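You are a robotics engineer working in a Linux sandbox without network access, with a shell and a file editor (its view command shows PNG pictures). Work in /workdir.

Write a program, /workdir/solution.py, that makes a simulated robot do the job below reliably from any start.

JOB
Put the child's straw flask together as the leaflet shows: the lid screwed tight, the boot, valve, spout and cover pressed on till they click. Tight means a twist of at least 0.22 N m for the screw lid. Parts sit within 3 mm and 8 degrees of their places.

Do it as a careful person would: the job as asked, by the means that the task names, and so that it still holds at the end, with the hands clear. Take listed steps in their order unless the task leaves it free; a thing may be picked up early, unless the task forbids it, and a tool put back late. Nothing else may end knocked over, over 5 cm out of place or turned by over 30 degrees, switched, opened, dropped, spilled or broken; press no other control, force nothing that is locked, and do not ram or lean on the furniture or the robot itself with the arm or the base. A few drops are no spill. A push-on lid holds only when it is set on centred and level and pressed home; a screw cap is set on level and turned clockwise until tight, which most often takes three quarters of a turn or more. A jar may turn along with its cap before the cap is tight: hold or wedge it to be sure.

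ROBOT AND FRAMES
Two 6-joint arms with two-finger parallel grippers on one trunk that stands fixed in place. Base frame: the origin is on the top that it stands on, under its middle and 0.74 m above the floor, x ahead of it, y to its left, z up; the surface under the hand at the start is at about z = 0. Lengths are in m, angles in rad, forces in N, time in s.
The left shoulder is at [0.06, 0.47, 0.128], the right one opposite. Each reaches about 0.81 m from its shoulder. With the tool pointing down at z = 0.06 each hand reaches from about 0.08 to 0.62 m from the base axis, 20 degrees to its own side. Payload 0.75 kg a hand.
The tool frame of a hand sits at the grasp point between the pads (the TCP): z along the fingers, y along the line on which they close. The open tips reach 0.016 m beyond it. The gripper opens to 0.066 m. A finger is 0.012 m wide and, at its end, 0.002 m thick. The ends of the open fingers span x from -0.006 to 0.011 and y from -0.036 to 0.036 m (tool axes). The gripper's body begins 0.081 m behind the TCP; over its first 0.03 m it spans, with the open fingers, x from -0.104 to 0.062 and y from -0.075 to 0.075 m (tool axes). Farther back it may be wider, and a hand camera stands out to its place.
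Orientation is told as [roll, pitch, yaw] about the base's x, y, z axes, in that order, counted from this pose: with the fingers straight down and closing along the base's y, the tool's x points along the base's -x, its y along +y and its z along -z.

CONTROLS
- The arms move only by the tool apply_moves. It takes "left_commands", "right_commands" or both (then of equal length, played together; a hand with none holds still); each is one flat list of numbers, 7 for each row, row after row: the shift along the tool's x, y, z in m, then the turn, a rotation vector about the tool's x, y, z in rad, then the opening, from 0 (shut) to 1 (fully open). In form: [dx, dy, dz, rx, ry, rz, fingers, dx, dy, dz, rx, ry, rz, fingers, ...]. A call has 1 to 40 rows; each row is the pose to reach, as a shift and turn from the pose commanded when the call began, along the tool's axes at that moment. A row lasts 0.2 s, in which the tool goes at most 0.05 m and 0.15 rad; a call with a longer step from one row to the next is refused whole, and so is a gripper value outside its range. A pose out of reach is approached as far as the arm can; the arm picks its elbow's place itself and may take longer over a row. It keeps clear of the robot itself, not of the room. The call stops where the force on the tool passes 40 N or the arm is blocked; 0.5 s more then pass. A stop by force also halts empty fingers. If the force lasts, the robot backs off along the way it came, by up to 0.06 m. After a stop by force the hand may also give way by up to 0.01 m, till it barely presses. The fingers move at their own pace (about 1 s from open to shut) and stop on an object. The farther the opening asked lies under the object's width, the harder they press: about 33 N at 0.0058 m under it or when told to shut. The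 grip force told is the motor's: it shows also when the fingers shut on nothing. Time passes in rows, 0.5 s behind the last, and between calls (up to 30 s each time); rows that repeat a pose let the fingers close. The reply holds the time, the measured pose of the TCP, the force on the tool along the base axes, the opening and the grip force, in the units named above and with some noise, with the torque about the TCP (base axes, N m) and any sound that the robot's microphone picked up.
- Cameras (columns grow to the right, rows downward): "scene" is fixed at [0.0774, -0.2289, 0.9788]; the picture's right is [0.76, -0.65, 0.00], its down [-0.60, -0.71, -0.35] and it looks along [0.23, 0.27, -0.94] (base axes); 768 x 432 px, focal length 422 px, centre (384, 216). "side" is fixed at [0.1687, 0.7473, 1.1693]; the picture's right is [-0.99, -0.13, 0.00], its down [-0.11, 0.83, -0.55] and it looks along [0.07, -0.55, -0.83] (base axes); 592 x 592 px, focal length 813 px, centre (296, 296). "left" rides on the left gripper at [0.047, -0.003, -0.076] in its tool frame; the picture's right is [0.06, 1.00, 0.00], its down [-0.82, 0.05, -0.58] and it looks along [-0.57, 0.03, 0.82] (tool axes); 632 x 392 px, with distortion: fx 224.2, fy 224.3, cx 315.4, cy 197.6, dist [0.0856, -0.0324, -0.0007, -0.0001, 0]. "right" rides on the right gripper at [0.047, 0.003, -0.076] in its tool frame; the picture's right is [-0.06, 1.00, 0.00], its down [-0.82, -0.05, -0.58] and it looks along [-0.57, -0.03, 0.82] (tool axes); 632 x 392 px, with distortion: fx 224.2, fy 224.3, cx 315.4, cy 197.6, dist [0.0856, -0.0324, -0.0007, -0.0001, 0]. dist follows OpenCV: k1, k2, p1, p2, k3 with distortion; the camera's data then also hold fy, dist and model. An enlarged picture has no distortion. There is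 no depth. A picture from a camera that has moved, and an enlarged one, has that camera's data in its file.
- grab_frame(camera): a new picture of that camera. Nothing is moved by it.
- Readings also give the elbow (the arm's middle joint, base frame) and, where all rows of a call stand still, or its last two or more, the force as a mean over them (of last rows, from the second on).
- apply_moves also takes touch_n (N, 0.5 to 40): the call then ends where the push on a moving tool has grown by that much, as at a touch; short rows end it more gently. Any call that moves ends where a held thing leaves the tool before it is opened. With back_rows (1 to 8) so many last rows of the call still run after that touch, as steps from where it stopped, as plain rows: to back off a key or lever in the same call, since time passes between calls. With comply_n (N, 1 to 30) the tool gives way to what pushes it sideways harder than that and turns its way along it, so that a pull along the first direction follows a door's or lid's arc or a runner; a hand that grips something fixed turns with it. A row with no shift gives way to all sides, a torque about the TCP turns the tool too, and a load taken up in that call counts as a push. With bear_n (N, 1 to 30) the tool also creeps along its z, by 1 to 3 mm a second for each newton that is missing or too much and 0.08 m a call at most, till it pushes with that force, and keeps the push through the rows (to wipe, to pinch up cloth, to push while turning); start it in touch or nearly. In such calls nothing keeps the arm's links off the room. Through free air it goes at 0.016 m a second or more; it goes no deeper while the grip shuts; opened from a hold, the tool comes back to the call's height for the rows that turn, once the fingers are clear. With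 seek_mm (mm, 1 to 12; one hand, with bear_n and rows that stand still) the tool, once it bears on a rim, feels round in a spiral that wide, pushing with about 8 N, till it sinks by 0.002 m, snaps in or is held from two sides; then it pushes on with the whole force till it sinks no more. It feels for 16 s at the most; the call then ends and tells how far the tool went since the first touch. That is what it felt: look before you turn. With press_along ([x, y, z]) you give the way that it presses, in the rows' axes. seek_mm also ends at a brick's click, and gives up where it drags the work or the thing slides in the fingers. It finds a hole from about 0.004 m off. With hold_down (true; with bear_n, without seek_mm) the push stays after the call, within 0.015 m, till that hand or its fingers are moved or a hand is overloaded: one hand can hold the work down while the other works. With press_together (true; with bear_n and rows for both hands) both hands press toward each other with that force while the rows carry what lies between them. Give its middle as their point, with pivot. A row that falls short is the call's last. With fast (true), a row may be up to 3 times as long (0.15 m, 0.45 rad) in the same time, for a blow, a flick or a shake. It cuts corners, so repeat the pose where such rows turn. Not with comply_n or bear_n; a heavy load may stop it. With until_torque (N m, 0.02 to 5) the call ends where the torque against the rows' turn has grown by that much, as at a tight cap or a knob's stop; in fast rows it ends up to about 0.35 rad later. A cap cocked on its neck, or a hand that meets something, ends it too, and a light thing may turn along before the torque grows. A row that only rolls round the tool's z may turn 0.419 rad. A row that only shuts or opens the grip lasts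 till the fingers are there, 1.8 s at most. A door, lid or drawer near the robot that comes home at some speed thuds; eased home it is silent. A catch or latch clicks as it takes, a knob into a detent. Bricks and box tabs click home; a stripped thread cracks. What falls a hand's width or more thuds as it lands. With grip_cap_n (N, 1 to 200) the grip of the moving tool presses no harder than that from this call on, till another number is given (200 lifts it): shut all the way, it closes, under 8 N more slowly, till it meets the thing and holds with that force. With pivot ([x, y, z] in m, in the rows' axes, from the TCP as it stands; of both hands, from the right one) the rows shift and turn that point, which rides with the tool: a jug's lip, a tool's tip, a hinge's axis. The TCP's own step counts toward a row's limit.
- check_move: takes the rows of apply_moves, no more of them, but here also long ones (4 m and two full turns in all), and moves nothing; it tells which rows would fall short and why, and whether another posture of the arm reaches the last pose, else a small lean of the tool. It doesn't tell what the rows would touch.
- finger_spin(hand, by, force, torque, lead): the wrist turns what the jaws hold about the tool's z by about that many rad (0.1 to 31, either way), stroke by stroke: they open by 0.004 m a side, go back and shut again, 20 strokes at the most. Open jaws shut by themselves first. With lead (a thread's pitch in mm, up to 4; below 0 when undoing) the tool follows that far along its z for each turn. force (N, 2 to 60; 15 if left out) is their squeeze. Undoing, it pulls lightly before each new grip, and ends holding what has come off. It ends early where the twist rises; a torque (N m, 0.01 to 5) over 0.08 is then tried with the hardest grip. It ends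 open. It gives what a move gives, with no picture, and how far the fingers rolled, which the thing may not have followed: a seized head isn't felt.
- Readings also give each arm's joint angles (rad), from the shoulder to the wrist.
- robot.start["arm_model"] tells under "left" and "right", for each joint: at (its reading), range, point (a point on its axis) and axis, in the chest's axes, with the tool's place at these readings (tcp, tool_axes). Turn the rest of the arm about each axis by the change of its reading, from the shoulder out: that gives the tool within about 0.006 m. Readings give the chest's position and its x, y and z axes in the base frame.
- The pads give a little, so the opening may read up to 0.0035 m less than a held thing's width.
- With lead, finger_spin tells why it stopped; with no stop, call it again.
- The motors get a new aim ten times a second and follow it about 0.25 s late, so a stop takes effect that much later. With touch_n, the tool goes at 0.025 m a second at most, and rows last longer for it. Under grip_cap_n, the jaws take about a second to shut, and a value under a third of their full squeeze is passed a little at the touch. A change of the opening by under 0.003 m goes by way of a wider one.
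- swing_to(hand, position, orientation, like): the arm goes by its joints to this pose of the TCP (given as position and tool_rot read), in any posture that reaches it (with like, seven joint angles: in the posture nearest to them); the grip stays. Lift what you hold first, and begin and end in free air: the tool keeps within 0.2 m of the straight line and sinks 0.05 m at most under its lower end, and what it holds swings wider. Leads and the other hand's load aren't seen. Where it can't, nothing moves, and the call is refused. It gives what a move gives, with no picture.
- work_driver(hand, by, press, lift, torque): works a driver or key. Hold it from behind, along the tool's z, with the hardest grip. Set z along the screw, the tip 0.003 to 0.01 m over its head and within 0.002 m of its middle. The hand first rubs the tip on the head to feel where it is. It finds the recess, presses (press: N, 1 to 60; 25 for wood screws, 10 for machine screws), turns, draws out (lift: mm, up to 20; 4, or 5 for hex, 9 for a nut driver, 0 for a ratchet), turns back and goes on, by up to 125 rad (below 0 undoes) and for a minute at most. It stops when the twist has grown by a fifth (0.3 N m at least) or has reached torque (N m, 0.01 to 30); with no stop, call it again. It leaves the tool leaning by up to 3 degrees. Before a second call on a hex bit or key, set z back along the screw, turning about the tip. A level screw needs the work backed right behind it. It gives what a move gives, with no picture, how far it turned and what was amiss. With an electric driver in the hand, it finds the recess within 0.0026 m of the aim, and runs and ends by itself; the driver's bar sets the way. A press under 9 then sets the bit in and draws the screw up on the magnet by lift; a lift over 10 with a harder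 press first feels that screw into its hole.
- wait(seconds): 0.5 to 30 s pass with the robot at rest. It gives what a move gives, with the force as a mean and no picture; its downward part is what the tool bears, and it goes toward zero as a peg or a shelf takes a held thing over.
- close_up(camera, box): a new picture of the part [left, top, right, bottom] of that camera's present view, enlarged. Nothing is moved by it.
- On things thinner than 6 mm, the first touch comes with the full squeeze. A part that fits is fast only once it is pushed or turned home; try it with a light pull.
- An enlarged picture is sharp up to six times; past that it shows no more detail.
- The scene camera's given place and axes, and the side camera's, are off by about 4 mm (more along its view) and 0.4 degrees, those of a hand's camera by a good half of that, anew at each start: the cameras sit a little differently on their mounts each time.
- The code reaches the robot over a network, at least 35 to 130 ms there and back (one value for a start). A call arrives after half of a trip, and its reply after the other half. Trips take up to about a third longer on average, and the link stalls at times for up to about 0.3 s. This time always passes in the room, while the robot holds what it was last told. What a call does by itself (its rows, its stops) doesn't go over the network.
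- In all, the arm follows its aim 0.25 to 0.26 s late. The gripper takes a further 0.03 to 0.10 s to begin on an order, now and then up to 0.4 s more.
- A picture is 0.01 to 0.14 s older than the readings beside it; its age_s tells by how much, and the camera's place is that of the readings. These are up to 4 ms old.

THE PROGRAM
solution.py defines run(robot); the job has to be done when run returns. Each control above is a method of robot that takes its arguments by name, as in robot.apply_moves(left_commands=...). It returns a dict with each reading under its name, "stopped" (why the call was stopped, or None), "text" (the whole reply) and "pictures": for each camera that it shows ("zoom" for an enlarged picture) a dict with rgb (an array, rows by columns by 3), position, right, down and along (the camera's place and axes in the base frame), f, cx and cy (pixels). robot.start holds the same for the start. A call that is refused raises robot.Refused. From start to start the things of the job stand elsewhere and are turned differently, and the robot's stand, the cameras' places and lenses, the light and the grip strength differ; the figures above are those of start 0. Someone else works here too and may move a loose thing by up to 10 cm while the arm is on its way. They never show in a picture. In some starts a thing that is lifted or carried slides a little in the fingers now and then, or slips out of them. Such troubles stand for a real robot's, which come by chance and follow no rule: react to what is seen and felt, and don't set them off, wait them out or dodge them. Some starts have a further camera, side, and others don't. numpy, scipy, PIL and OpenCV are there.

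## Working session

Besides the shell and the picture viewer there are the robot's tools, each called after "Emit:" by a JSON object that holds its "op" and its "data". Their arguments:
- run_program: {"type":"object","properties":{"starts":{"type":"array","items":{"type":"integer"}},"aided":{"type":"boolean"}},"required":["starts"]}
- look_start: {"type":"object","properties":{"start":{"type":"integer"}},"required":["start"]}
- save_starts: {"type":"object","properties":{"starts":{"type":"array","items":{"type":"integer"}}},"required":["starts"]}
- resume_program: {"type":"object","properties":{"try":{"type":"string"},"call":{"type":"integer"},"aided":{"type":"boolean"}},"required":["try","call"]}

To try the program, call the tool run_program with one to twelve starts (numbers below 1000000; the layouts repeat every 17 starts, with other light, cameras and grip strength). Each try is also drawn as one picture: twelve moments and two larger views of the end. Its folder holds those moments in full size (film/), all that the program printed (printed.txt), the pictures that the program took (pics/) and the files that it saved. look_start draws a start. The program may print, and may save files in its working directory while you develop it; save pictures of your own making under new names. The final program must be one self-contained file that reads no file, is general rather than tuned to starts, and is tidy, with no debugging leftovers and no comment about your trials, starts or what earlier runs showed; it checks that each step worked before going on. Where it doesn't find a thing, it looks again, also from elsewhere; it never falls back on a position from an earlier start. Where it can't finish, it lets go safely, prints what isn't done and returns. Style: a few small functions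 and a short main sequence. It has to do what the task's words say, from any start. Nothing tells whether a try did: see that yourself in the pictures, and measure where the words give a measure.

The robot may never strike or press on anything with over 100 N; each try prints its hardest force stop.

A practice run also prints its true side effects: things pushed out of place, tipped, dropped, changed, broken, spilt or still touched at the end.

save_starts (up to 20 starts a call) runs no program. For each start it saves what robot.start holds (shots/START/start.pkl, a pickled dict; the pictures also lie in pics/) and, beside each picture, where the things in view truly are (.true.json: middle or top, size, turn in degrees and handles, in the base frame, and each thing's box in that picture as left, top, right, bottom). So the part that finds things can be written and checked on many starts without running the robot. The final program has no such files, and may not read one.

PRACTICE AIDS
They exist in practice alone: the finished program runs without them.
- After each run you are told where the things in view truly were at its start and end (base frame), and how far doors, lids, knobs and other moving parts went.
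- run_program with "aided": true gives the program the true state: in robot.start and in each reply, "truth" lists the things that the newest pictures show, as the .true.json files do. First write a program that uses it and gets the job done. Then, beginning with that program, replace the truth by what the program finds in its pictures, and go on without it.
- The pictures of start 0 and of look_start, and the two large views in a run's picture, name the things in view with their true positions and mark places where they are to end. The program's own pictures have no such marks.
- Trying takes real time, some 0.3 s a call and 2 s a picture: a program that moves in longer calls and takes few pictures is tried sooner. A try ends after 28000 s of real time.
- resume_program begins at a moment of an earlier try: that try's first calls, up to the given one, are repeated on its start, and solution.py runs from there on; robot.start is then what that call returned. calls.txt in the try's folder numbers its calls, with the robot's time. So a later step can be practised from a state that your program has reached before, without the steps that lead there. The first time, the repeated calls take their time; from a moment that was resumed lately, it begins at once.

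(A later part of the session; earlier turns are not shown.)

```bash
cd /workdir; cat src/a_head.py src/b_shapes.py src/d_arm.py
```

```text
"""Assemble a child's straw flask: boot, flask, ring, seal, lid, straw, spout, valve, cover."""
from collections import namedtuple
from copy import copy
from functools import lru_cache, partial
from itertools import chain, groupby, islice

import cv2
import numpy as np
from scipy.sparse.csgraph import dijkstra
from scipy.spatial import ConvexHull
from scipy.spatial.transform import Rotation

UP = np.array([0., 0., 1.])
LEVEL = np.eye(3)


class Trouble(Exception):
    """A step did not work out."""


class Moved(Trouble):
    """A part was found elsewhere than noted, and is noted anew."""


def first(options, complaint):
    for option in options:
        return option
    raise Trouble(complaint)


def unit(v):
    return v / (np.linalg.norm(v, axis=-1, keepdims=True) + 1e-15)


def turn(v):
    return Rotation.from_rotvec(v).as_matrix()


def angle(R):
    return Rotation.from_matrix(R).as_rotvec()


def ry(a):
    return np.array([[np.cos(a), 0, np.sin(a)], [0, 1, 0], [-np.sin(a), 0, np.cos(a)]])


def rz(a):
    return np.array([[np.cos(a), -np.sin(a), 0], [np.sin(a), np.cos(a), 0], [0, 0, 1]])


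def ramp(x, low, high):
    return np.clip((x - low) / (high - low), 0, 1)


def between(a, b):
    """The shortest rotation that takes the direction a to the direction b."""
    axis = np.cross(a, b) + [1e-8, 0, 0]
    return turn(unit(axis) * np.arctan2(np.linalg.norm(axis), a @ b))


def apart(a, b):
    """The distance between two points, seen from above."""
    return np.hypot(a[0] - b[0], a[1] - b[1])


def circle(radius, n):
    a = np.linspace(0, 2 * np.pi, n, endpoint=False)
    return radius * np.column_stack([np.cos(a), np.sin(a), 0 * a])


def block(xs, ys, zs):
    """Points 2 cm apart or closer that fill a box given in mm."""
    axes = [np.linspace(low, high, int(np.ceil((high - low) / 20)) + 1) / 1000 for low, high in (xs, ys, zs)]
    return np.stack(np.meshgrid(*axes), -1).reshape(-1, 3)

# ---------------------------------------------------------------- the parts

class Shape:
    """A turned body: stretches from (radius, height) to (radius, height), each with its colour."""

    def __init__(self, stretches, tints):
        self.stretches, self.tints = np.array(stretches), np.array([*tints, ''])
        self.starts, self.steps = self.stretches[:, 0], self.stretches[:, 1] - self.stretches[:, 0]
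        self.corners = np.unique(self.stretches.reshape(-1, 2).round(5), axis=0)
        self.radius, self.height = self.corners.max(0)
        outer = self.corners[ConvexHull(self.corners).vertices]
        self.hull = np.vstack([circle(r, 16) + z * UP for r, z in outer if r > 0])

    def topped(self, other, height):
        """This shape with another on it at this height, without what no view from above shows."""
        whole = Shape([*self.stretches, *(other.stretches + [0, height])], [*self.tints[:-1], *other.tints[:-1]])
        r, z = np.vstack([whole.starts + whole.steps * t for t in (.05, .5, .95)]).T
        eyes = np.array([(x, 0, .3) for x in (-.15, -.03, .03, .3, 1)])
        met = np.hstack([whole.hit(0 * UP, LEVEL, eye, unit(np.column_stack([r, 0 * r, z]) - eye))[1] for eye in eyes])
        keep = np.union1d(met[met >= 0], 0)
        return Shape(whole.stretches[keep], whole.tints[keep])

    def hit(self, o, R, eye, rays):
        """How far each ray from the eye goes to the part at (o, R), and the stretch it meets (-1: none)."""
        p, d = (eye - o) @ R, rays @ R
        (r0, z0), (dr, dz) = self.starts.T, self.steps.T
        dz = np.where(abs(dz) < 1e-5, 1e-5, dz)
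        s0, s1 = (p[2] - z0) / dz, d[:, 2:] / dz
        a0, a1 = r0 + dr * s0, dr * s1
        a = (d[:, :2] ** 2).sum(1)[:, None] - a1 * a1 + 1e-18
        b = (d[:, :2] @ p[:2])[:, None] - a0 * a1
        disc = b * b - a * (p[:2] @ p[:2] - a0 * a0)
        t = (np.sqrt(abs(disc)) * np.array([1, -1])[:, None, None] - b) / a
        t = np.where((disc > 0) & (t > 0) & (abs(s0 + s1 * t - .5) <= .5), t, 9.).min(0)
        return t.min(1), np.where(t.min(1) < 9, t.argmin(1), -1)

    def contours(self, o, R, eye, spacing):
        """Points and tangents on the part's circles and on the outlines of its walls."""
        e = (eye - o) @ R
        facing, rows = np.arctan2(e[1], e[0]), []
        for r, z in self.corners:
            n = int(np.clip(2 * np.pi * r / spacing, 16, 120)) * (r > 0)
            rows += [(facing + 2 * np.pi * k / n, r, z, 0, 1, 0) for k in range(n)]
        for (r, z), (dr, dz) in zip(self.starts, self.steps):
            c = (r + dr / dz * (e[2] - z)) / np.hypot(*e[:2]) if dz > 1e-4 else 2
            n = int(np.hypot(dr, dz) / spacing) * (abs(c) < 1)
            rows += [(facing + side * np.arccos(c), r + dr * (k + .5) / n, z + dz * (k + .5) / n, dr, 0, dz)
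                     for k in range(n) for side in (1, -1)]
        a, r, z, out, around, up = np.array(rows).T
        c, s = np.cos(a), np.sin(a)
        tangents = np.column_stack([out * c - around * s, out * s + around * c, up])
        return np.column_stack([r * c, r * s, z]) @ R.T + o, unit(tangents) @ R.T

    def edges(self, o, R, pic, veil=None, spacing=8):
        """The edges that pic would show: points, pixels, pixel normals and the colours on either side."""
        eye = pic['position']
        pixel = np.linalg.norm(o + R[:, 2] * self.height / 2 - eye) / pic['f']
        P, T = self.contours(o, R, eye, spacing * pixel)
        side = unit(np.cross(T, P - eye))
        (ta, a), (tb, b) = (self.hit(o, R, eye, unit(P + side * g - eye)) for g in (4e-5, -4e-5))
        plus, minus, n = self.tints[a], self.tints[b], unit(self.steps)
        seen = (abs(ta - tb) > .003) | ((n[a] * n[b]).sum(1) < .85) | (plus != minus)
        seen &= (np.maximum(ta, tb) > np.linalg.norm(P - eye, axis=1) - 6e-4) & (np.maximum(a, b) >= 0)
        seen &= in_view(pic, project(pic, P), 3)
        if veil:
            seen[seen] = ~veil(P[seen])
        P, T, side, plus, minus = (x[seen] for x in (P, T, side, plus, minus))
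        wide_plus, wide_minus = (self.tints[self.hit(o, R, eye, unit(P + side * g * spacing * pixel - eye))[1]] for g in (.6, -.6))
        uv = project(pic, P)
        N = unit(project(pic, P + T * 1e-4) - uv)[:, ::-1] * [1, -1]
        N *= np.sign(((project(pic, P + side * 1e-4) - uv) * N).sum(1))[:, None]
        return dict(P=P, uv=uv, N=N, plus=plus, minus=minus, border=(plus != minus) & (wide_plus == plus) & (wide_minus == minus))


def turned(*outline):
    """A shape from its outline as (radius, height) in mm, each run of corners led by its colour."""
    corners, tints = [], []
    for item in outline:
        if isinstance(item, str):
            tint = item
        else:
            corners.append(np.array(item) / 1000)
            tints.append(tint)
    return Shape(list(zip(corners, corners[1:])), tints[1:])


SHAPES = dict(
    boot=turned('dark', (0, 0), (30, 0), (31, 1), (31, 21.6), (30.6, 22), (29.4, 22), (27.9, 18.3), (27.9, 4), (0, 4)),
    flask=turned('teal', (0, 0), (26.5, 0), (27.5, .6), (27.5, 87.7), (26.5, 90), 'steel', (20.1, 90), (20.1, 104.1),
                 (21.2, 104.9), (21.2, 114), (20.1, 114.8), (20.1, 116), (18.5, 116), 'black', (18.5, 5), (0, 5)),
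    ring=turned('orange', (22.2, 0), (26.9, 0), (27.5, .6), (27.5, 9.3), (26.8, 10), (22.8, 10), (21.8, 9), (21.8, 1.1), (22.2, 0)),
    seal=turned('white', (7.3, 0), (15, 0), (16.9, 2), (16.9, 8.6), (21, 8.6), (21, 12), (8.8, 12), (7.3, 10), (7.3, 0)),
    lid=turned('yellow', (0, 0), (27, 0), (28, .9), (28, 24.3), (27.4, 25), (24.65, 25), (24.65, 30.5), (23.7, 32),
               (7.2, 32), (7.2, 37.4), (6.6, 38), (5.35, 38), (3.9, 35.3), (3.9, 20), (0, 20)),
    straw=turned('green', (0, 0), (2.6, 0), (3.6, 2), (3.6, 121.3), (7, 121.3), (7, 129), (6.2, 130), (2.4, 130),
                 (2.4, 100), (0, 100)),
    spout=turned('blue', (0, 0), (10.5, 0), (10.5, 16), (5.5, 21), (5, 31), (4, 33), (2, 33), (2, 20), (0, 20)),
    valve=turned('red', (0, 0), (6, 0), (6, 11), (5, 12), (0, 12)),
    cover=turned('orange', (0, 0), (27, 0), (28, .8), (28, 42), (26.8, 46), (0, 46)))
PEG = turned('yellow', (0, 0), (3, 0), (3, 5.5), (2, 6.5), (0, 6.5))
HOLDER = turned('wood', (0, 0), (42, 0), (42, 36), (0, 36))
LOOP = np.array([(x, y, 5) for x in (32, 38, 44, 50) for y in (-11, 11)] + [(56.5, y, 5) for y in (-5, 0, 5)]) / 1000
PEG_OFFSET, STRAW_FOOT = .017, .005

# For each part: the width and height at which it is gripped; over the table, the height of its foot when it
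# can first touch the rest of the flask, when it is let go, and when it is home; whether it clicks home; and
# how much of its outline a picture must show.
Facts = namedtuple('Facts', 'width grip entry release seat clicks outline')
FACTS = dict(boot=Facts(.062, .011, 0, 0, 0, False, .55),
             flask=Facts(.055, .065, .022, .004, .004, True, .55),
             ring=Facts(.055, .008, .120, .095, .094, False, .55),
             seal=Facts(.042, .0105, .120, .116, .1115, False, .55),
             lid=Facts(.056, .014, .124, .112, .112, False, .6),
             straw=Facts(.014, .120, .144, .031, .021, False, .7),
             valve=Facts(.012, .0105, .145, .138, .138, True, .78),
             spout=Facts(.021, .011, .153, .138, .138, True, .75),
             cover=Facts(.056, .027, .150, .131, .131, True, .75))
TIGHT_LID = .106


class Part:
    """A thing with the place o of its foot and its axes R. A ring's loop, at its height, lies along R's x.

    A part is aloft from when it is let go on the stack until it is known to be home.
    """

    def __init__(self, name, o=0 * UP, R=LEVEL, shape=None):
        self.name, self.shape, self.facts = name, shape or SHAPES[name], FACTS.get(name)
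        self.o, self.R, self.doubt, self.aloft = np.array(o, float), R, .006, False
        self.loop, self.peg = (0. if name == 'ring' else None), None

    def at(self, height):
        return self.o + self.R[:, 2] * height

    def placed(self, o, R):
        twin = copy(self)
        twin.o, twin.R = np.array(o, float), R
        return twin

    def moved(self, p, R):
        twin = self.placed(p + R @ self.o, R @ self.R)
        twin.peg = None if self.peg is None else R @ self.peg
        return twin

    def aligned(self, o, axis):
        return self.placed(o, between(self.R[:, 2], axis) @ self.R)

    def points(self):
        own = self.shape.hull if self.loop is None else np.vstack([self.shape.hull, LOOP + self.loop * UP])
        return own @ self.R.T + self.o

    def loop_posts(self):
        return [] if self.loop is None else [(x, y, .007, z + .005) for x, y, z in self.points()[-len(LOOP):]]

    def posts(self):
        """Upright cylinders (x, y, radius, top) that cover it."""
        top, length = self.points()[:, 2].max(), self.shape.height
        heights = np.linspace(0, length, int(apart(self.o, self.at(length)) / .012) + 1)
        return [(*self.at(height)[:2], self.shape.radius, top) for height in heights] + self.loop_posts()

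    def can_lie(self):
        return self.shape.height > self.shape.radius

    def upright(self):
        return self.R[2, 2] > .85


def stacked(heights, base):
    """The flask as far as it is put together: these parts at these heights, standing where base does."""
    stack = base.placed(base.o, base.R)
    stack.name, stack.shape, stack.facts, stack.loop = 'stack', SHAPES['boot'], FACTS['boot'], heights.get('ring')
    for name, height in heights.items():
        if name != 'valve':
            stack.shape = stack.shape.topped(SHAPES[name], height)
        if name == 'flask' or height == TIGHT_LID:
            stack.facts = FACTS[name]._replace(grip=max(.085, height + FACTS[name].grip))
    return stack

# ---------------------------------------------------------------- one arm

SHOULDER = dict(left=np.array([.06, .47, .128]), right=np.array([.06, -.47, .128]))
SIGNS = dict(left=np.array([-1, 1, 1, -1, 1, -1]), right=np.ones(6))
UPPER_ARM, FOREARM, HAND = np.array([.06, 0, .3]), .3, .1997
PAD = np.array([.003, 0, .0105])                           # the point of the tool that goes on a part's axis
FULL_OPENING = .066
STIFFNESS = np.array([43, 265, 227, 10, 37, 10.4])         # of the joints, in N m per rad
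LINK_DOUBT = np.array([[5, 3, 1.5, 6, 7, 12], [1, 1, 1, 11, 5, 10], [1, 1, 1, 3, 4, 8], [1, 1, 1, 11, 27, 35],
                       [1, 1, .5, 4, 10, 20], [.5, 1, 1, 9, 8, 40], [.7, .7, .7, 5, 5, 8]]).ravel() / 1000


def links(side, q, errors=None):
    """The frames of the arm's base and six links at joint angles q, each shifted and turned by its error."""
    p, R, frames = SHOULDER[side], LEVEL, []
    joints = zip((LEVEL, rz(q[0]), ry(q[1]), ry(q[2]), rz(q[3]), ry(q[4]), rz(q[5])),
                 (0 * UP, 0 * UP, UPPER_ARM, FOREARM * UP, 0 * UP, 0 * UP, HAND * UP))
    for i, (joint, link) in enumerate(joints):
        R = R @ joint
        p = p + R @ link
        if errors is not None:
            p, R = p + R @ errors[6 * i:6 * i + 3], R @ turn(errors[6 * i + 3:6 * i + 6])
        frames.append((p, R))
    return frames


def joints_for(side, p, R):
    """The joint angles that put the tool at (p, R), or None where it is out of reach."""
    w = p - HAND * R[:, 2] - SHOULDER[side]
    upper, slant = np.linalg.norm(UPPER_ARM), np.arctan2(UPPER_ARM[0], UPPER_ARM[2])
    c = (w @ w - upper ** 2 - FOREARM ** 2) / (2 * upper * FOREARM)
    if abs(c) > .995:
        return None
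    waist, bend = np.arctan2(w[1], w[0]), np.arccos(c)
    lift = np.arctan2(np.hypot(w[0], w[1]), w[2]) - np.arctan2(FOREARM * np.sin(bend), upper + FOREARM * np.cos(bend))
    M = (rz(waist) @ ry(lift + bend)).T @ R
    way = np.copysign(1, M[0, 2])
    return np.array([waist, lift - slant, bend + slant, np.arctan2(way * M[1, 2], way * M[0, 2]),
                     way * np.arccos(np.clip(M[2, 2], -1, 1)), np.arctan2(way * M[2, 1], -way * M[2, 0])])


def bearing(side, p):
    return np.arctan2(p[1] - SHOULDER[side][1], p[0] - SHOULDER[side][0])


def pointing(side, p, pitch=0., heading=0.):
    """The tool's axes at p: fingers down, leant away from the shoulder by pitch, then turned by heading."""
    return rz(bearing(side, p) + heading) @ ry(np.pi - pitch)


def in_rows(side, start, aims):
    """The joint aims, with more put between those that lie farther apart than a row may go."""
    rows = []
    for a, b in zip([start, *aims], aims):
        (p0, R0), (p, R) = links(side, a)[-1], links(side, b)[-1]
        n = int(max(np.linalg.norm(p - p0) / .04, np.linalg.norm(angle(R0.T @ R)) / .145)) + 1
        rows += [a + (b - a) * k / n for k in range(1, n + 1)]
    return rows


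class Arm:
    """Moves one arm by its true pose: the read pose corrected by what its camera has taught it."""

    def __init__(self, robot, side):
        self.robot, self.side = robot, side
        self.errors, self.mount = np.zeros(len(LINK_DOUBT)), np.zeros(3)
        self.grip, self.heard = 1., ''
        self.sense(robot.start)
        self.aim = self.resting_aim()

    def sense(self, reply):
        side = self.side
        self.read = (np.array(reply[side + '_position']),
                     Rotation.from_euler('xyz', reply[side + '_tool_rot']).as_matrix() @ ry(np.pi))
        self.q = joints_for(side, *self.read)
        if self.q is None:
            self.q = np.delete(reply[side + '_joint angles'], 2) * SIGNS[side]
        self.opening, self.force = reply[side + '_opening'], np.array(reply[side + '_force'])
        self.torque, self.stopped = np.array(reply[side + '_wrist_torque']), reply.get('stopped')
        self.heard += str(reply.get('heard', ''))
        return reply

    def clicked(self):
        return 'snap' in self.heard

    def pose(self, q=None):
        return links(self.side, self.q if q is None else q, self.errors)[-1]

    def solve(self, p, R):
        """The joint readings at which the tool truly is at (p, R)."""
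        want_p, want_R = p, R
        for _ in range(4):
            q = joints_for(self.side, want_p, want_R)
            if q is None:
                raise Trouble('a place is out of reach')
            got_p, got_R = self.pose(q)
            want_p, want_R = want_p + p - got_p, R @ got_R.T @ want_R
        return q

    def slack(self, q):
        """How far each joint's aim lies from it at rest, and how far either way friction holds it."""
        band = .003 + .04 * np.linalg.norm((links(self.side, q)[3][0] - SHOULDER[self.side])[:2])
        return np.array([0, -band - .002, -.005, 0, -.002, 0]), np.array([.004, band, .009, .004, .005, .004]) * .7

    def resting_aim(self):
        return self.q + self.slack(self.q)[0]

    def send(self, aims, **options):
        """Command these joint aims, one after another."""
        aims = in_rows(self.side, self.aim, aims)
        for batch in (aims[i:i + 40] for i in range(0, len(aims), 40)):
            (p0, R0), poses = links(self.side, self.aim)[-1], [links(self.side, aim)[-1] for aim in batch]
            rows = [float(x) for p, R in poses for x in (*((p - p0) @ R0), *angle(R0.T @ R), self.grip)]
            reply = self.sense(self.robot.apply_moves(**{self.side + '_commands': rows}, **options))
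            self.aim = batch[-1]
            if self.stopped or np.linalg.norm(poses[-1][0] - self.read[0]) > .03 and 'out of reach' in reply['text']:
                self.aim, self.stopped = self.resting_aim(), self.stopped or 'out of reach'
                return

    def lead(self, path):
        """Take the joints through path in free air, leading each by its friction."""
        last, aims = self.q, []
        lag, band = self.slack(last)
        lead = np.clip(self.aim - last - lag, -2.5 * band, 2.5 * band)
        self.aim = last + lag + lead
        for q in path:
            lag, band = self.slack(q)
            lead, last = np.clip(lead + 4 * (q - last), np.minimum(-band, lead), np.maximum(band, lead)), q
            aims.append(q + lag + lead)
        self.send(aims)

    def swing(self, q):
        """Go by the joints to a posture near by."""
        aim = q + self.slack(q)[0]
        p, R = links(self.side, aim)[-1]
        self.sense(self.robot.swing_to(hand=self.side, position=p.tolist(), like=np.insert(aim * SIGNS[self.side], 2, 0).tolist(),
                                       orientation=Rotation.from_matrix(R @ ry(np.pi)).as_euler('xyz').tolist()))
        self.aim = self.resting_aim() if self.stopped else aim

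    def follow(self, path):
        """Go through these postures: in rows, but with a swing where the wrist bends from one side to the other."""
        for bend, stretch in groupby((q for q in path if abs(q[4]) > .17), lambda q: np.sign(q[4])):
            stretch, self.stopped = list(stretch), None
            if bend != np.sign(self.q[4]):
                self.swing(stretch[0])
            if not self.stopped:
                self.lead(stretch)
            if self.stopped:
                raise Trouble(f'the {self.side} arm was stopped: {self.stopped}')

    def line(self, p, R, step=.025):
        """Joint waypoints on the straight way to (p, R)."""
        p0, R0 = self.pose()
        v = angle(R @ R0.T)
        n = int(max(np.linalg.norm(p - p0) / step, np.linalg.norm(v) / .1)) + 1
        return [self.solve(p0 + (p - p0) * t, turn(v * t) @ R0) for t in np.arange(1, n + 1) / n]

    def glide(self, p, R, step=.025):
        self.follow(self.line(p, R, step))

    def miss(self, p, R, point):
        """How far a point that rides with the tool is from where the pose (p, R) would put it."""
        now_p, now_R = self.pose()
        return p + R @ point - now_p - now_R @ point

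    def settle(self, p, R, point=0 * UP, within=.0005, height=.0015):
        """Creep to (p, R) until the point is so near its place, sideways and in height; less near, the longer it takes."""
        far = 0
        for leeway in 1 + np.arange(14) / 7:
            miss, askew = self.miss(p, R, point), np.linalg.norm(angle(R @ self.pose()[1].T))
            trace('miss', miss)
            if max(np.hypot(*miss[:2]) / within, abs(miss[2]) / height, askew / .012) < leeway:
                return
            far = (far + 1) * (np.linalg.norm(miss) > .008)
            if far > 3:
                break
            self.glide(p, R, .01)
        raise Trouble(f'the {self.side} hand does not get to its place')

    def strain(self, point, force):
        """How far the joints must aim beyond their place to push with this force at this point."""
        frames = links(self.side, self.q, self.errors)
        return np.array([R[:, k] @ np.cross(point - p, force) for (p, _), (_, R), k
                         in zip(frames, frames[1:], (2, 1, 1, 2, 1, 2))]) / STIFFNESS

    def press(self, point, newtons):
        """Push straight down at this point for a moment."""
        (p, R), rest = self.pose(), self.resting_aim()
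        lead = self.slack(self.q)[1] * np.clip((self.solve(p - UP * .002, R) - self.q) / .002, -1, 1)
        strain = self.strain(point, -UP * newtons)
        self.send([rest + lead + strain * share for share in (.2, .45, .7, .9, 1, 1, 1, 1, .5)] + [rest])

    def relax(self):
        """Stop pushing on anything."""
        self.send([(self.aim + self.resting_aim()) / 2, self.resting_aim()])

    def fingers(self, opening):
        """Open or shut the fingers to this width and wait for them."""
        self.grip = min(1., opening / FULL_OPENING)
        self.send([self.aim] * 2)
```

```bash
cd /workdir; cat src/c_vision.py src/e_hand.py
```

```text
# ---------------------------------------------------------------- seeing

HUES = dict(orange=(15, 13, .4), yellow=(43, 14, .62), red=(-2, 14, .5),      # hue, its spread, least saturation
            green=(118, 32, .3), teal=(175, 28, .22), blue=(218, 20, .5))
FINGER = np.array([(7.7, 0, 15.9), (7.7, 2, 15.9), (-2, 0, 15.9), (-2, 2, 15.9),      # one finger's corners, shut
                   (25.7, 6.5, -61), (25.7, 31, -61), (-26.7, 6.5, -61), (-26.7, 31, -61)]) / 1000
GOOD_FIT = .85                                             # share of a part's outline


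def project(pic, P):
    d = P - pic['position']
    z = np.maximum(d @ pic['along'], 1e-3)
    x, y = d @ pic['right'] / z, d @ pic['down'] / z
    k1, k2 = pic.get('dist', (0, 0))[:2]
    r2 = np.minimum(x * x + y * y, 3.)
    k = 1 + k1 * r2 + k2 * r2 * r2
    return np.stack([pic['cx'] + pic['f'] * x * k, pic['cy'] + pic.get('fy', pic['f']) * y * k], -1)


def in_view(pic, uv, margin):
    return (uv > margin).all(-1) & (uv < np.array(pic['rgb'].shape[1::-1]) - margin - 1).all(-1)


def cropped(pic, scale=1, low=(0, 0), high=(None, None)):
    """The part of a picture between two corners, scaled."""
    part = {k: pic[k] for k in ('position', 'right', 'down', 'along', 'dist') if k in pic}
    return dict(part, f=pic['f'] * scale, fy=pic.get('fy', pic['f']) * scale,
                cx=(pic['cx'] - low[0]) * scale, cy=(pic['cy'] - low[1]) * scale,
                rgb=cv2.resize(pic['rgb'][low[1]:high[1], low[0]:high[0]], None, fx=scale, fy=scale, interpolation=cv2.INTER_AREA))


def layer(pic, tint):
    """How much each pixel has this tint, from 0 to 1; 'soft' is the smoothed picture itself."""
    if tint not in pic:
        im = cv2.GaussianBlur(pic['rgb'].astype(np.float32), (0, 0), .8)
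        r, g, b = np.moveaxis(im, 2, 0)
        value = np.maximum(np.maximum(r, g), b)
        chroma = value - np.minimum(np.minimum(r, g), b)
        if tint in HUES:
            hue, spread, least = HUES[tint]
            off = abs((np.degrees(np.arctan2(1.732 * (g - b), 2 * r - g - b)) - hue + 180) % 360 - 180)
            im = ramp(off, spread + 6, spread - 2) * ramp(chroma / (value + 12) - least, -.1, .1) * ramp(chroma, 12, 25)
        elif tint in ('dark', 'white'):
            table = (value > .6 * np.percentile(value, 90)) & (chroma < .45 * value) | (value == value.max())
            cool, light = (b + 3) / (r + 3), value / np.median(value[table])
            im = ramp(cool - np.median(cool[table]), 0, .11) * (ramp(light, .85, .65) if tint == 'dark' else ramp(light, .3, .5))
        elif tint in ('black', 'finger'):
            im = ramp(value, 65, 35) if tint == 'black' else ramp(value, 160, 70)
        elif tint != 'soft':
            im = 0 * value
        pic[tint] = im
    return pic[tint]


def search(pic, shape, o, R, spread, veil=None, depths=(1,)):
    """Slide the part's edges over the picture within spread of o; the best (score, place) at each depth."""
    eye, middle = pic['position'], o + R[:, 2] * shape.height / 2
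    depth = (middle - eye) @ pic['along']
    small = cropped(pic, min(1, 60 / (pic['f'] / depth * 2 * max(shape.radius, .014))))
    im = layer(small, 'soft')
    g = cv2.Sobel(im, -1, 1, 0, scale=1 / 8) + 1j * cv2.Sobel(im, -1, 0, 1, scale=1 / 8)
    g = (g * g).sum(2)
    g = g / (abs(g) + .25 * (im.mean(2) + 10))
    tints = sorted(set(shape.tints) - {'', 'steel'})
    maps = [g.real, g.imag] + [layer(small, t) for t in tints]
    reach = int(spread * small['f'] / depth) + 1
    stack = np.dstack([cv2.GaussianBlur(m.astype(np.float32), (0, 0), 1) for m in maps])
    stack = cv2.copyMakeBorder(stack, *[reach + 4] * 4, cv2.BORDER_CONSTANT)
    matches = []
    for k in depths:
        at = o + (middle - eye) * (k - 1)
        e = shape.edges(at, R, small, veil, 3)
        if e['border'].sum() < 8:
            continue
        low = e['uv'].min(0).astype(int) - 4
        size = e['uv'].max(0).astype(int) + 5 - low
        stamp = np.zeros((size[1], size[0], len(maps)), np.float32)
        weight = np.where(e['border'], 1, .4)
        facing = (e['N'] @ [1, 1j]) ** 2 * weight / weight.sum()
        marks = [(0, 0, facing.real), (1, 0, facing.imag)] + [
            (2 + i, side * 2.5, side * e['border'] * (1. * (e['plus'] == t) - (e['minus'] == t)) / e['border'].sum() / 2)
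            for i, t in enumerate(tints) for side in (1, -1)]
        for channel, out, values in marks:
            u, v = (e['uv'] + out * e['N'] - low).astype(int).T
            np.add.at(stamp[..., channel], (v, u), values)
        window = stack[low[1] + 4:, low[0] + 4:][:size[1] + 2 * reach, :size[0] + 2 * reach]
        _, score, _, (u, v) = cv2.minMaxLoc(cv2.matchTemplate(window, stamp, cv2.TM_CCORR))
        matches.append((score, at + ((u - reach) * pic['right'] + (v - reach) * pic['down']) * depth * k / small['f']))
    return sorted(matches, key=lambda match: -match[0])


def across(image, e, t):
    """The image along each edge point's normal, at the offsets t."""
    at = (e['uv'][:, None] + e['N'][:, None] * t[:, None] - .5).astype(np.float32)
    return cv2.remap(image, at[..., 0], at[..., 1], cv2.INTER_LINEAR, borderMode=cv2.BORDER_REPLICATE)


def offsets(pic, e, reach):
    """How far from each expected edge point the picture has an edge, and how much to trust it."""
    t = np.arange(-1.5 * reach - 1, 1.5 * reach + 1.01, .5)
    im = across(layer(pic, 'soft'), e, t)
    edge = np.linalg.norm(np.gradient(im, t, axis=1), axis=2) / np.sqrt(im.mean((1, 2)) + 10)[:, None]
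    gain = np.exp(-.5 * (t / reach) ** 2) * np.ones_like(edge)
    for tint in set(e['plus']) | set(e['minus']):
        rise = np.gradient(across(layer(pic, tint), e, t), t, axis=1) * (1. * (e['plus'] == tint) - (e['minus'] == tint))[:, None]
        gain *= 1 + 20 * np.clip(rise, 0, .15) * (reach > 3)
    peaks = (edge[:, 1:-1] >= edge[:, :-2]) & (edge[:, 1:-1] >= edge[:, 2:])
    k, i = np.argmax((np.sqrt(edge) * gain)[:, 1:-1] * peaks, 1) + 1, np.arange(len(edge))
    a, b, c = edge[i, k - 1], edge[i, k], edge[i, k + 1]
    return (t[k] + np.clip(.25 * (a - c) / np.minimum(a - 2 * b + c, -1e-9), -.5, .5),
            ramp(b, .2, 1) * peaks[i, k - 1] * np.where(e['border'], 1, .4))


def slopes(pic, e):
    """Pixels that each edge point moves along its normal for a shift of one metre along x, y and z."""
    return np.column_stack([((project(pic, e['P'] + d) - e['uv']) * e['N']).sum(1) / 1e-5 for d in np.eye(3) * 1e-5])


def fit(pic, shape, o, R, lean, veil, reaches=(7, 5, 3, 3, 2, 2)):
    """Bend the pose (o, R) of a part onto the picture's edges; lean is how far its axis may be off.

    Gives the share of its outline that was found, its pose, and the information matrix of
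    (shift of o, turn about R's x and y).
    """
    axis, prior = R[:, 2], np.diag(1 / np.array([.02, .02, .02, lean, lean]) ** 2)
    for reach in reaches:
        e = shape.edges(o, R, pic, veil)
        if e['border'].sum() < 12:
            return 0, o, R, prior
        off, trust = offsets(pic, e, reach)
        g = slopes(pic, e)
        J = np.column_stack([g, np.cross(e['P'] - o, g) @ R[:, :2]])
        back, x = np.r_[0, 0, 0, np.cross(R[:, 2], axis) @ R[:, :2]], np.zeros(5)
        for width in (1, .6, .4, .3):
            weighted = J.T * trust / (1 + ((off - J @ x) / (reach * width)) ** 2) ** 2 / (reach / 2 + .5) ** 2
            x = np.linalg.solve(weighted @ J + prior, weighted @ off + prior @ back)
        o, R = o + x[:3], turn(R[:, :2] @ x[3:]) @ R
    found = (abs(off - J @ x) < np.maximum(1.2, .00018 * np.linalg.norm(g, axis=1))) & (trust > .1)
    return np.average(found, weights=np.where(e['border'], 1, .2)), o, R, weighted @ J


def polish(pic, shape, best, lean, veil):
    """A middling fit may have caught the wrong one of two close edges: start again from poses round about it."""
    for depth, tilt in ([(k, (0, 0)) for k in (.93, .97, 1.03)] + [(1, way[:2]) for way in circle(.025, 4)]) * 2:
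        found, o, R, _ = best
        if not .4 < found < GOOD_FIT:
            break
        top, R = o + R[:, 2] * shape.height, turn(R[:, :2] @ tilt) @ R
        o = top + (top - pic['position']) * (depth - 1) - R[:, 2] * shape.height
        best = max(best, fit(pic, shape, o, R, max(lean, .03), veil, (4, 3, 3, 2, 2, 2)), key=lambda result: result[0])
    return best


def locate(pic, shape, o, R, spread, depth_spread, lean, veil):
    """Search for a part about (o, R), at several depths and leans if need be, and give the best fit."""
    middle = o + R[:, 2] * shape.height / 2
    depth = min((end - pic['position']) @ pic['along'] for end in (o, o + R[:, 2] * shape.height))
    steps, starts = int(np.clip(depth_spread / depth / .03, 1, 5)), []
    leans = [(0, 0)] + [(k * np.cos(a), k * np.sin(a)) for k in (.025, .06, .1, .2, .33) if k < 2.5 * lean for a in np.arange(6) * 1.047]
    best = 0, o, R, None
    for i, tilt in enumerate(leans):
        tilted = turn(R[:, :2] @ tilt) @ R
        matches = search(pic, shape, middle - tilted[:, 2] * shape.height / 2, tilted, spread, veil, 1.03 ** np.arange(-steps, steps + 1))
        for _, at in matches[:1]:
            matches += search(pic, shape, at, tilted, .003, veil, (.985, 1, 1.015))[:1]
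        starts = sorted(starts + [(*match, tilted) for match in matches], key=lambda start: -start[0])
        if i in (0, len(leans) - 1):
            for _, at, axes in starts[:1] + [(0, o, R)] * (i == 0) + starts[1:4]:
                best = max(best, fit(pic, shape, at, axes, lean, veil), key=lambda result: result[0])
                if best[0] > GOOD_FIT:
                    return best
            starts = []
    return polish(pic, shape, best, lean, veil)


class Veil:
    """A test for the points that a hand's fingers, at (p, R), or other parts hide in a picture."""

    def __init__(self, pic, parts, p=None, R=None, opening=0):
        self.pic, self.parts, self.covered = pic, parts, np.zeros(pic['rgb'].shape[:2], np.uint8)
        for side in (1, -1) if p is not None else ():
            hull = cv2.convexHull(project(pic, (FINGER + [0, opening / 2, 0]) * [1, side, 1] @ R.T + p).astype(np.int32))
            cv2.fillConvexPoly(self.covered, hull, 1)
            cv2.polylines(self.covered, [hull], True, 1, int(.025 * pic['f']))

    def __call__(self, P):
        pic, eye = self.pic, self.pic['position']
        u, v = np.clip(project(pic, P), 0, np.array(self.covered.shape[::-1]) - 1).astype(int).T
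        hidden = self.covered[v, u] > 0
        for part in self.parts:
            for way in (pic['right'], -pic['right'], pic['down'], -pic['down']):
                reach = part.shape.hit(part.o, part.R, eye, unit(P + way * .0008 - eye))[0]
                hidden |= reach < np.linalg.norm(P - eye, axis=1) - .001
        return hidden


def fingers_seen(pic, p, R, opening):
    """How far the fingers appear from where they are read, and the share of their outline found."""
    P, T, inside = [], [], []
    for side in (1, -1):
        corners = (FINGER + [0, opening / 2, 0]) * [1, side, 1] @ R.T + p
        for a, b, share in ((0, 2, .9), (2, 6, .35), (1, 5, .3)):
            for f in np.linspace(.1 * share, share, 10):
                P.append(corners[a] + f * (corners[b] - corners[a]))
                T.append(corners[b] - corners[a])
                inside.append(corners.mean(0))
    P, T, inside = np.array(P), np.array(T), np.array(inside)
    N = unit(project(pic, P + T * .01) - project(pic, P))[:, ::-1] * [1, -1]
    N *= np.sign(((project(pic, inside) - project(pic, P)) * N).sum(1))[:, None]
    shift = np.zeros(3)
    for reach in (10, 10, 7, 5, 3, 2, 2):
        e = dict(P=P + shift, uv=project(pic, P + shift), N=N, plus=np.full(len(P), 'finger'), minus=np.full(len(P), ''), border=True)
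        (off, trust), J = offsets(pic, e, reach), slopes(pic, e)
        weighted = J.T * trust / (1 + (off / reach) ** 2) ** 2
        shift += np.linalg.solve(weighted @ J + LEVEL / .003 ** 2, weighted @ off - shift / .003 ** 2)
    return shift, np.mean((abs(off) < .8) & (trust > .1))


def sample(pic, tint, uv):
    """The tint at those of the pixels that are in view."""
    u, v = uv[in_view(pic, uv, 0)].astype(int).T
    return layer(pic, tint)[v, u]


def tinted(pic, part, veil):
    """How much of a part's own colours the picture shows along the inside of its outline."""
    e = part.shape.edges(part.o, part.R, pic, veil)
    shares = [sample(pic, tint, (e['uv'] + e['N'] * out)[e['border'] & (e[side] == tint)])
              for side, out in (('plus', 3), ('minus', -3)) for tint in set(e[side]) - {'', 'steel'}]
    return np.concatenate([[0], *shares]).mean()


def bare_mouth(pic, part):
    """Whether what passes for the seal is black on top, and so is the flask's open mouth."""
    top = circle(.014, 24) @ part.R.T + part.at(part.shape.height)
    return part.name == 'seal' and sample(pic, 'black', project(pic, top)).sum() > 14


def aim_loop(pic, part):
    """Turn the part about its axis so that its loop lies where the picture shows it."""
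    def share(R):
        rod, beside = (sample(pic, 'orange', project(pic, (LOOP * [1, k, 1] + part.loop * UP) @ R.T + part.o)).sum() for k in (1, 1.7))
        return (rod - .5 * beside) / len(LOOP)

    best = max((part.R @ rz(a) for a in np.arange(0, 2 * np.pi, .06)), key=share)
    if share(best) > .45:
        part.R = best


def peg_scores(pic, stack, places, veil):
    """How much of the outline of the lid's peg the picture shows at each of these places."""
    scores = []
    for place in places:
        e = PEG.edges(stack.o + stack.R @ place, stack.R, pic, veil, 4)
        if len(e['P']) < 8:
            scores.append(np.nan)
            continue
        im = across(layer(pic, 'soft'), e, np.arange(-2., 3))
        step = np.linalg.norm(im[:, 2:] - im[:, :-2], axis=2).max(1) / (im.mean((1, 2)) + 10)
        scores.append(np.mean(ramp(step, .02, .08)))
    return scores

# ---------------------------------------------------------------- an arm with its camera

FIT_NOISE = np.array([.0002, .0002, .0003, .003, .003])    # of a part's place and lean as seen


def zoom_on(robot, camera, pic, points, margin):
    """An enlarged picture of these points, which pic tells where to find; None if they are out of view."""
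    size, uv = np.array(pic['rgb'].shape[1::-1]), project(pic, points)
    low, high = np.clip(uv.min(0) - margin, 0, size), np.clip(uv.max(0) + margin, 0, size)
    if (high - low).min() < 8:
        return None
    half = np.maximum((high - low) / 2, size / 12)
    middle = np.clip((low + high) / 2, half, size - half)
    return robot.close_up(camera=camera, box=[int(x) for x in np.r_[middle - half, middle + half]])['pictures']['zoom']


class Camera:
    """A fixed camera."""

    def __init__(self, robot, name):
        self.robot, self.name, self.lens = robot, name, robot.start['pictures'][name]

    def picture(self, points=None, margin=0):
        pic = None if points is None else zoom_on(self.robot, self.name, self.lens, points, margin)
        return pic or self.robot.grab_frame(camera=self.name)['pictures'][self.name]

    @staticmethod
    def veil(pic, others):
        return Veil(pic, others)


class Hand(Arm):
    """An arm that learns its link errors, with a Kalman filter, from the parts that it looks at."""

    def __init__(self, robot, side):
        super().__init__(robot, side)
        pic, (p, R) = robot.start['pictures'][side], self.read
        self.lens, self.eye, self.eye_axes = pic, (pic['position'] - p) @ R, R.T @ self.axes(pic)
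        self.doubt = np.diag(np.r_[LINK_DOUBT, np.zeros(5)] ** 2)
        self.part = self.held = self.view = None
        self.blind = Veil(self.placed(pic, (0 * UP, LEVEL)), (), 0 * UP, LEVEL, FULL_OPENING)

    @staticmethod
    def axes(pic):
        return np.column_stack([pic['right'], pic['down'], pic['along']])

    def placed(self, pic, pose=None):
        """The picture with the camera's true place in it."""
        p, R = pose or self.pose()
        right, down, along = (R @ self.eye_axes).T
        keep = {k: pic[k] for k in ('rgb', 'f', 'fy', 'cx', 'cy', 'dist') if k in pic}
        return dict(keep, position=p + R @ (self.eye + self.mount), right=right, down=down, along=along)

    def faces(self, part, p, R):
        """Whether the camera sees a part's top, and most of the rest, past the open fingers with the tool at (p, R)."""
        around = circle(.005 + part.shape.radius / 2, 12) @ part.R.T
        P = (np.vstack([around + part.at(share * part.shape.height) for share in (1, .7, .4)]) - p) @ R
        clear = in_view(self.blind.pic, project(self.blind.pic, P), 25) & ~self.blind(P)
        return clear[:12].all() and clear.mean() > .85

    def veil(self, pic, others):
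        return Veil(pic, others, *self.pose(), self.opening)

    def picture(self, points=None, margin=0):
        """A new picture, enlarged on the points if there are any."""
        pic = None if points is None else zoom_on(self.robot, self.side, self.placed(self.lens), points, margin)
        pic = pic or self.robot.grab_frame(camera=self.side)['pictures'][self.side]
        R = self.axes(pic) @ self.eye_axes.T
        q = joints_for(self.side, pic['position'] - R @ self.eye, turn(angle(R)))
        self.q = self.q if q is None else q
        return self.placed(pic)

    def seat_camera(self):
        """Find how the camera sits on the hand from where it sees the open fingers."""
        shift, found = fingers_seen(self.picture(), *self.pose(), self.opening)
        if found > .7:
            self.mount = self.mount - shift @ self.pose()[1]
        return found > .7

    def watch(self, part):
        """Begin to follow a part."""
        self.part = part
        height = .006 if part.aloft else .001 if part.name in ('stack', 'straw') else .0005
        lean = .08 if part.aloft or not part.upright() else .03 if part.name == 'straw' else .003
        self.doubt[-5:], self.doubt[:, -5:] = 0, 0
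        self.doubt += np.diag(np.r_[LINK_DOUBT * .05, part.doubt, part.doubt, height, lean, lean] ** 2)

    def sensitivity(self):
        """How the watched part's seen pose changes with the link errors and its own pose."""
        columns, o, across_axis = [], self.part.o, self.part.R[:, :2]
        for p, R in links(self.side, self.q, self.errors):
            columns += [np.r_[-axis, 0, 0] for axis in R.T]
            columns += [np.r_[-np.cross(axis, o - p), -axis @ across_axis] for axis in R.T]
        return np.column_stack(columns + list(np.eye(5)))

    def look(self, others=()):
        """Look at the watched part, which others may hide, and learn from it. True if it was seen."""
        part, H = self.part, self.sensitivity()
        expected = H @ self.doubt @ H.T
        top = np.column_stack([LEVEL, np.cross(part.R[:, :2].T, part.R[:, 2] * part.shape.height * .7).T])
        at_top, lean = top @ expected @ top.T, .004 + np.sqrt(expected[3:, 3:].trace())
        sight = part.at(part.shape.height) - self.placed(self.lens)['position']
        spread = .003 + 2.5 * np.sqrt(np.linalg.eigvalsh(at_top).max())
        depth_spread = 3 / np.sqrt(unit(sight) @ np.linalg.solve(at_top, unit(sight)))
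        pic = self.picture(part.points(), 3 + spread / np.linalg.norm(sight) * self.lens['f'])
        veil = self.veil(pic, [*others, self.carried()] if self.held else others)
        found, o, R, information = locate(pic, part.shape, part.o, part.R, spread, depth_spread, lean, veil)
        trace('look', self, part, pic, veil, found, o, R, spread, depth_spread, lean)
        if found < part.facts.outline or not self.learn(H, found, o, R, information):
            return False
        self.view = self.placed(pic)
        if part.loop is not None:
            aim_loop(self.view, part)
        return True

    def learn(self, H, found, o, R, information):
        """Take in a fit of the watched part unless it is too unlikely. A poor fit counts less; a good one may undo what was learnt."""
        part = self.part
        change = np.r_[o - part.o, np.cross(part.R[:, 2], R[:, 2]) @ part.R[:, :2]]
        noise = np.linalg.inv(information + np.eye(5)) + np.diag(FIT_NOISE * (1 + 5 * ramp(found, .8, .6))) ** 2
        for unlearn in (0, .3) if found > .8 else (0,):
            doubt = self.doubt + np.diag(np.r_[LINK_DOUBT, .015, .015, 0, 0, 0] * unlearn) ** 2
            inverse = np.linalg.inv(H @ doubt @ H.T + noise)
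            trace('chi', change @ inverse @ change)
            if change @ inverse @ change < 25:
                gain = doubt @ H.T @ inverse
                step, self.doubt = gain @ change, doubt - gain @ H @ doubt
                self.errors = self.errors + step[:-5]
                part.o, part.R = part.o + step[-5:-2], turn(part.R[:, :2] @ step[-2:]) @ part.R
                part.doubt = max(.004, np.sqrt(self.doubt[-5:-3, -5:-3].trace()))
                return True
        return False

    def carried(self):
        """The held part where it is now; self.held has it in the tool's frame."""
        return self.held.moved(*self.pose())

    def take_hold(self, part):
        p, R = self.pose()
        self.held = part.moved(-p @ R, R.T)

    def measure(self, part, spread, lean, others=()):
        """The part where a new picture shows it, near the pose that it has; None if it is not seen there."""
        pic = self.picture(part.points(), 3 + spread * 6 * self.lens['f'])
        veil = self.veil(pic, others)
        found, o, R, _ = locate(pic, part.shape, part.o, part.R, spread, spread, lean, veil)
        trace('hold', self, part, pic, veil, found, o, R, spread, spread, lean)
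        seen = part.placed(o, R)
        return seen if found > part.facts.outline and not bare_mouth(pic, seen) else None

    def holds(self):
        """Whether the shut fingers still have the held part between them."""
        return self.opening > .3 * self.held.facts.width

    def measure_hold(self):
        """Measure how the held part sits in the fingers, where it may have slid or swung. True if it was seen there."""
        for swing in (0, .2, -.2, .4, -.4) if self.holds() else ():
            guess = self.held.moved(PAD - ry(swing) @ PAD, ry(swing))
            seen = self.measure(guess.moved(*self.pose()), .012 + .012 * bool(swing), .05)
            if seen:
                self.take_hold(seen)
                return True
        return False

    def tool_for(self, o, axis, R):
        """The tool pose, turned as little as can be from R, that puts the held part's foot at o along axis."""
        R = between(R @ self.held.R[:, 2], axis) @ R
        return o - R @ self.held.o, R
```

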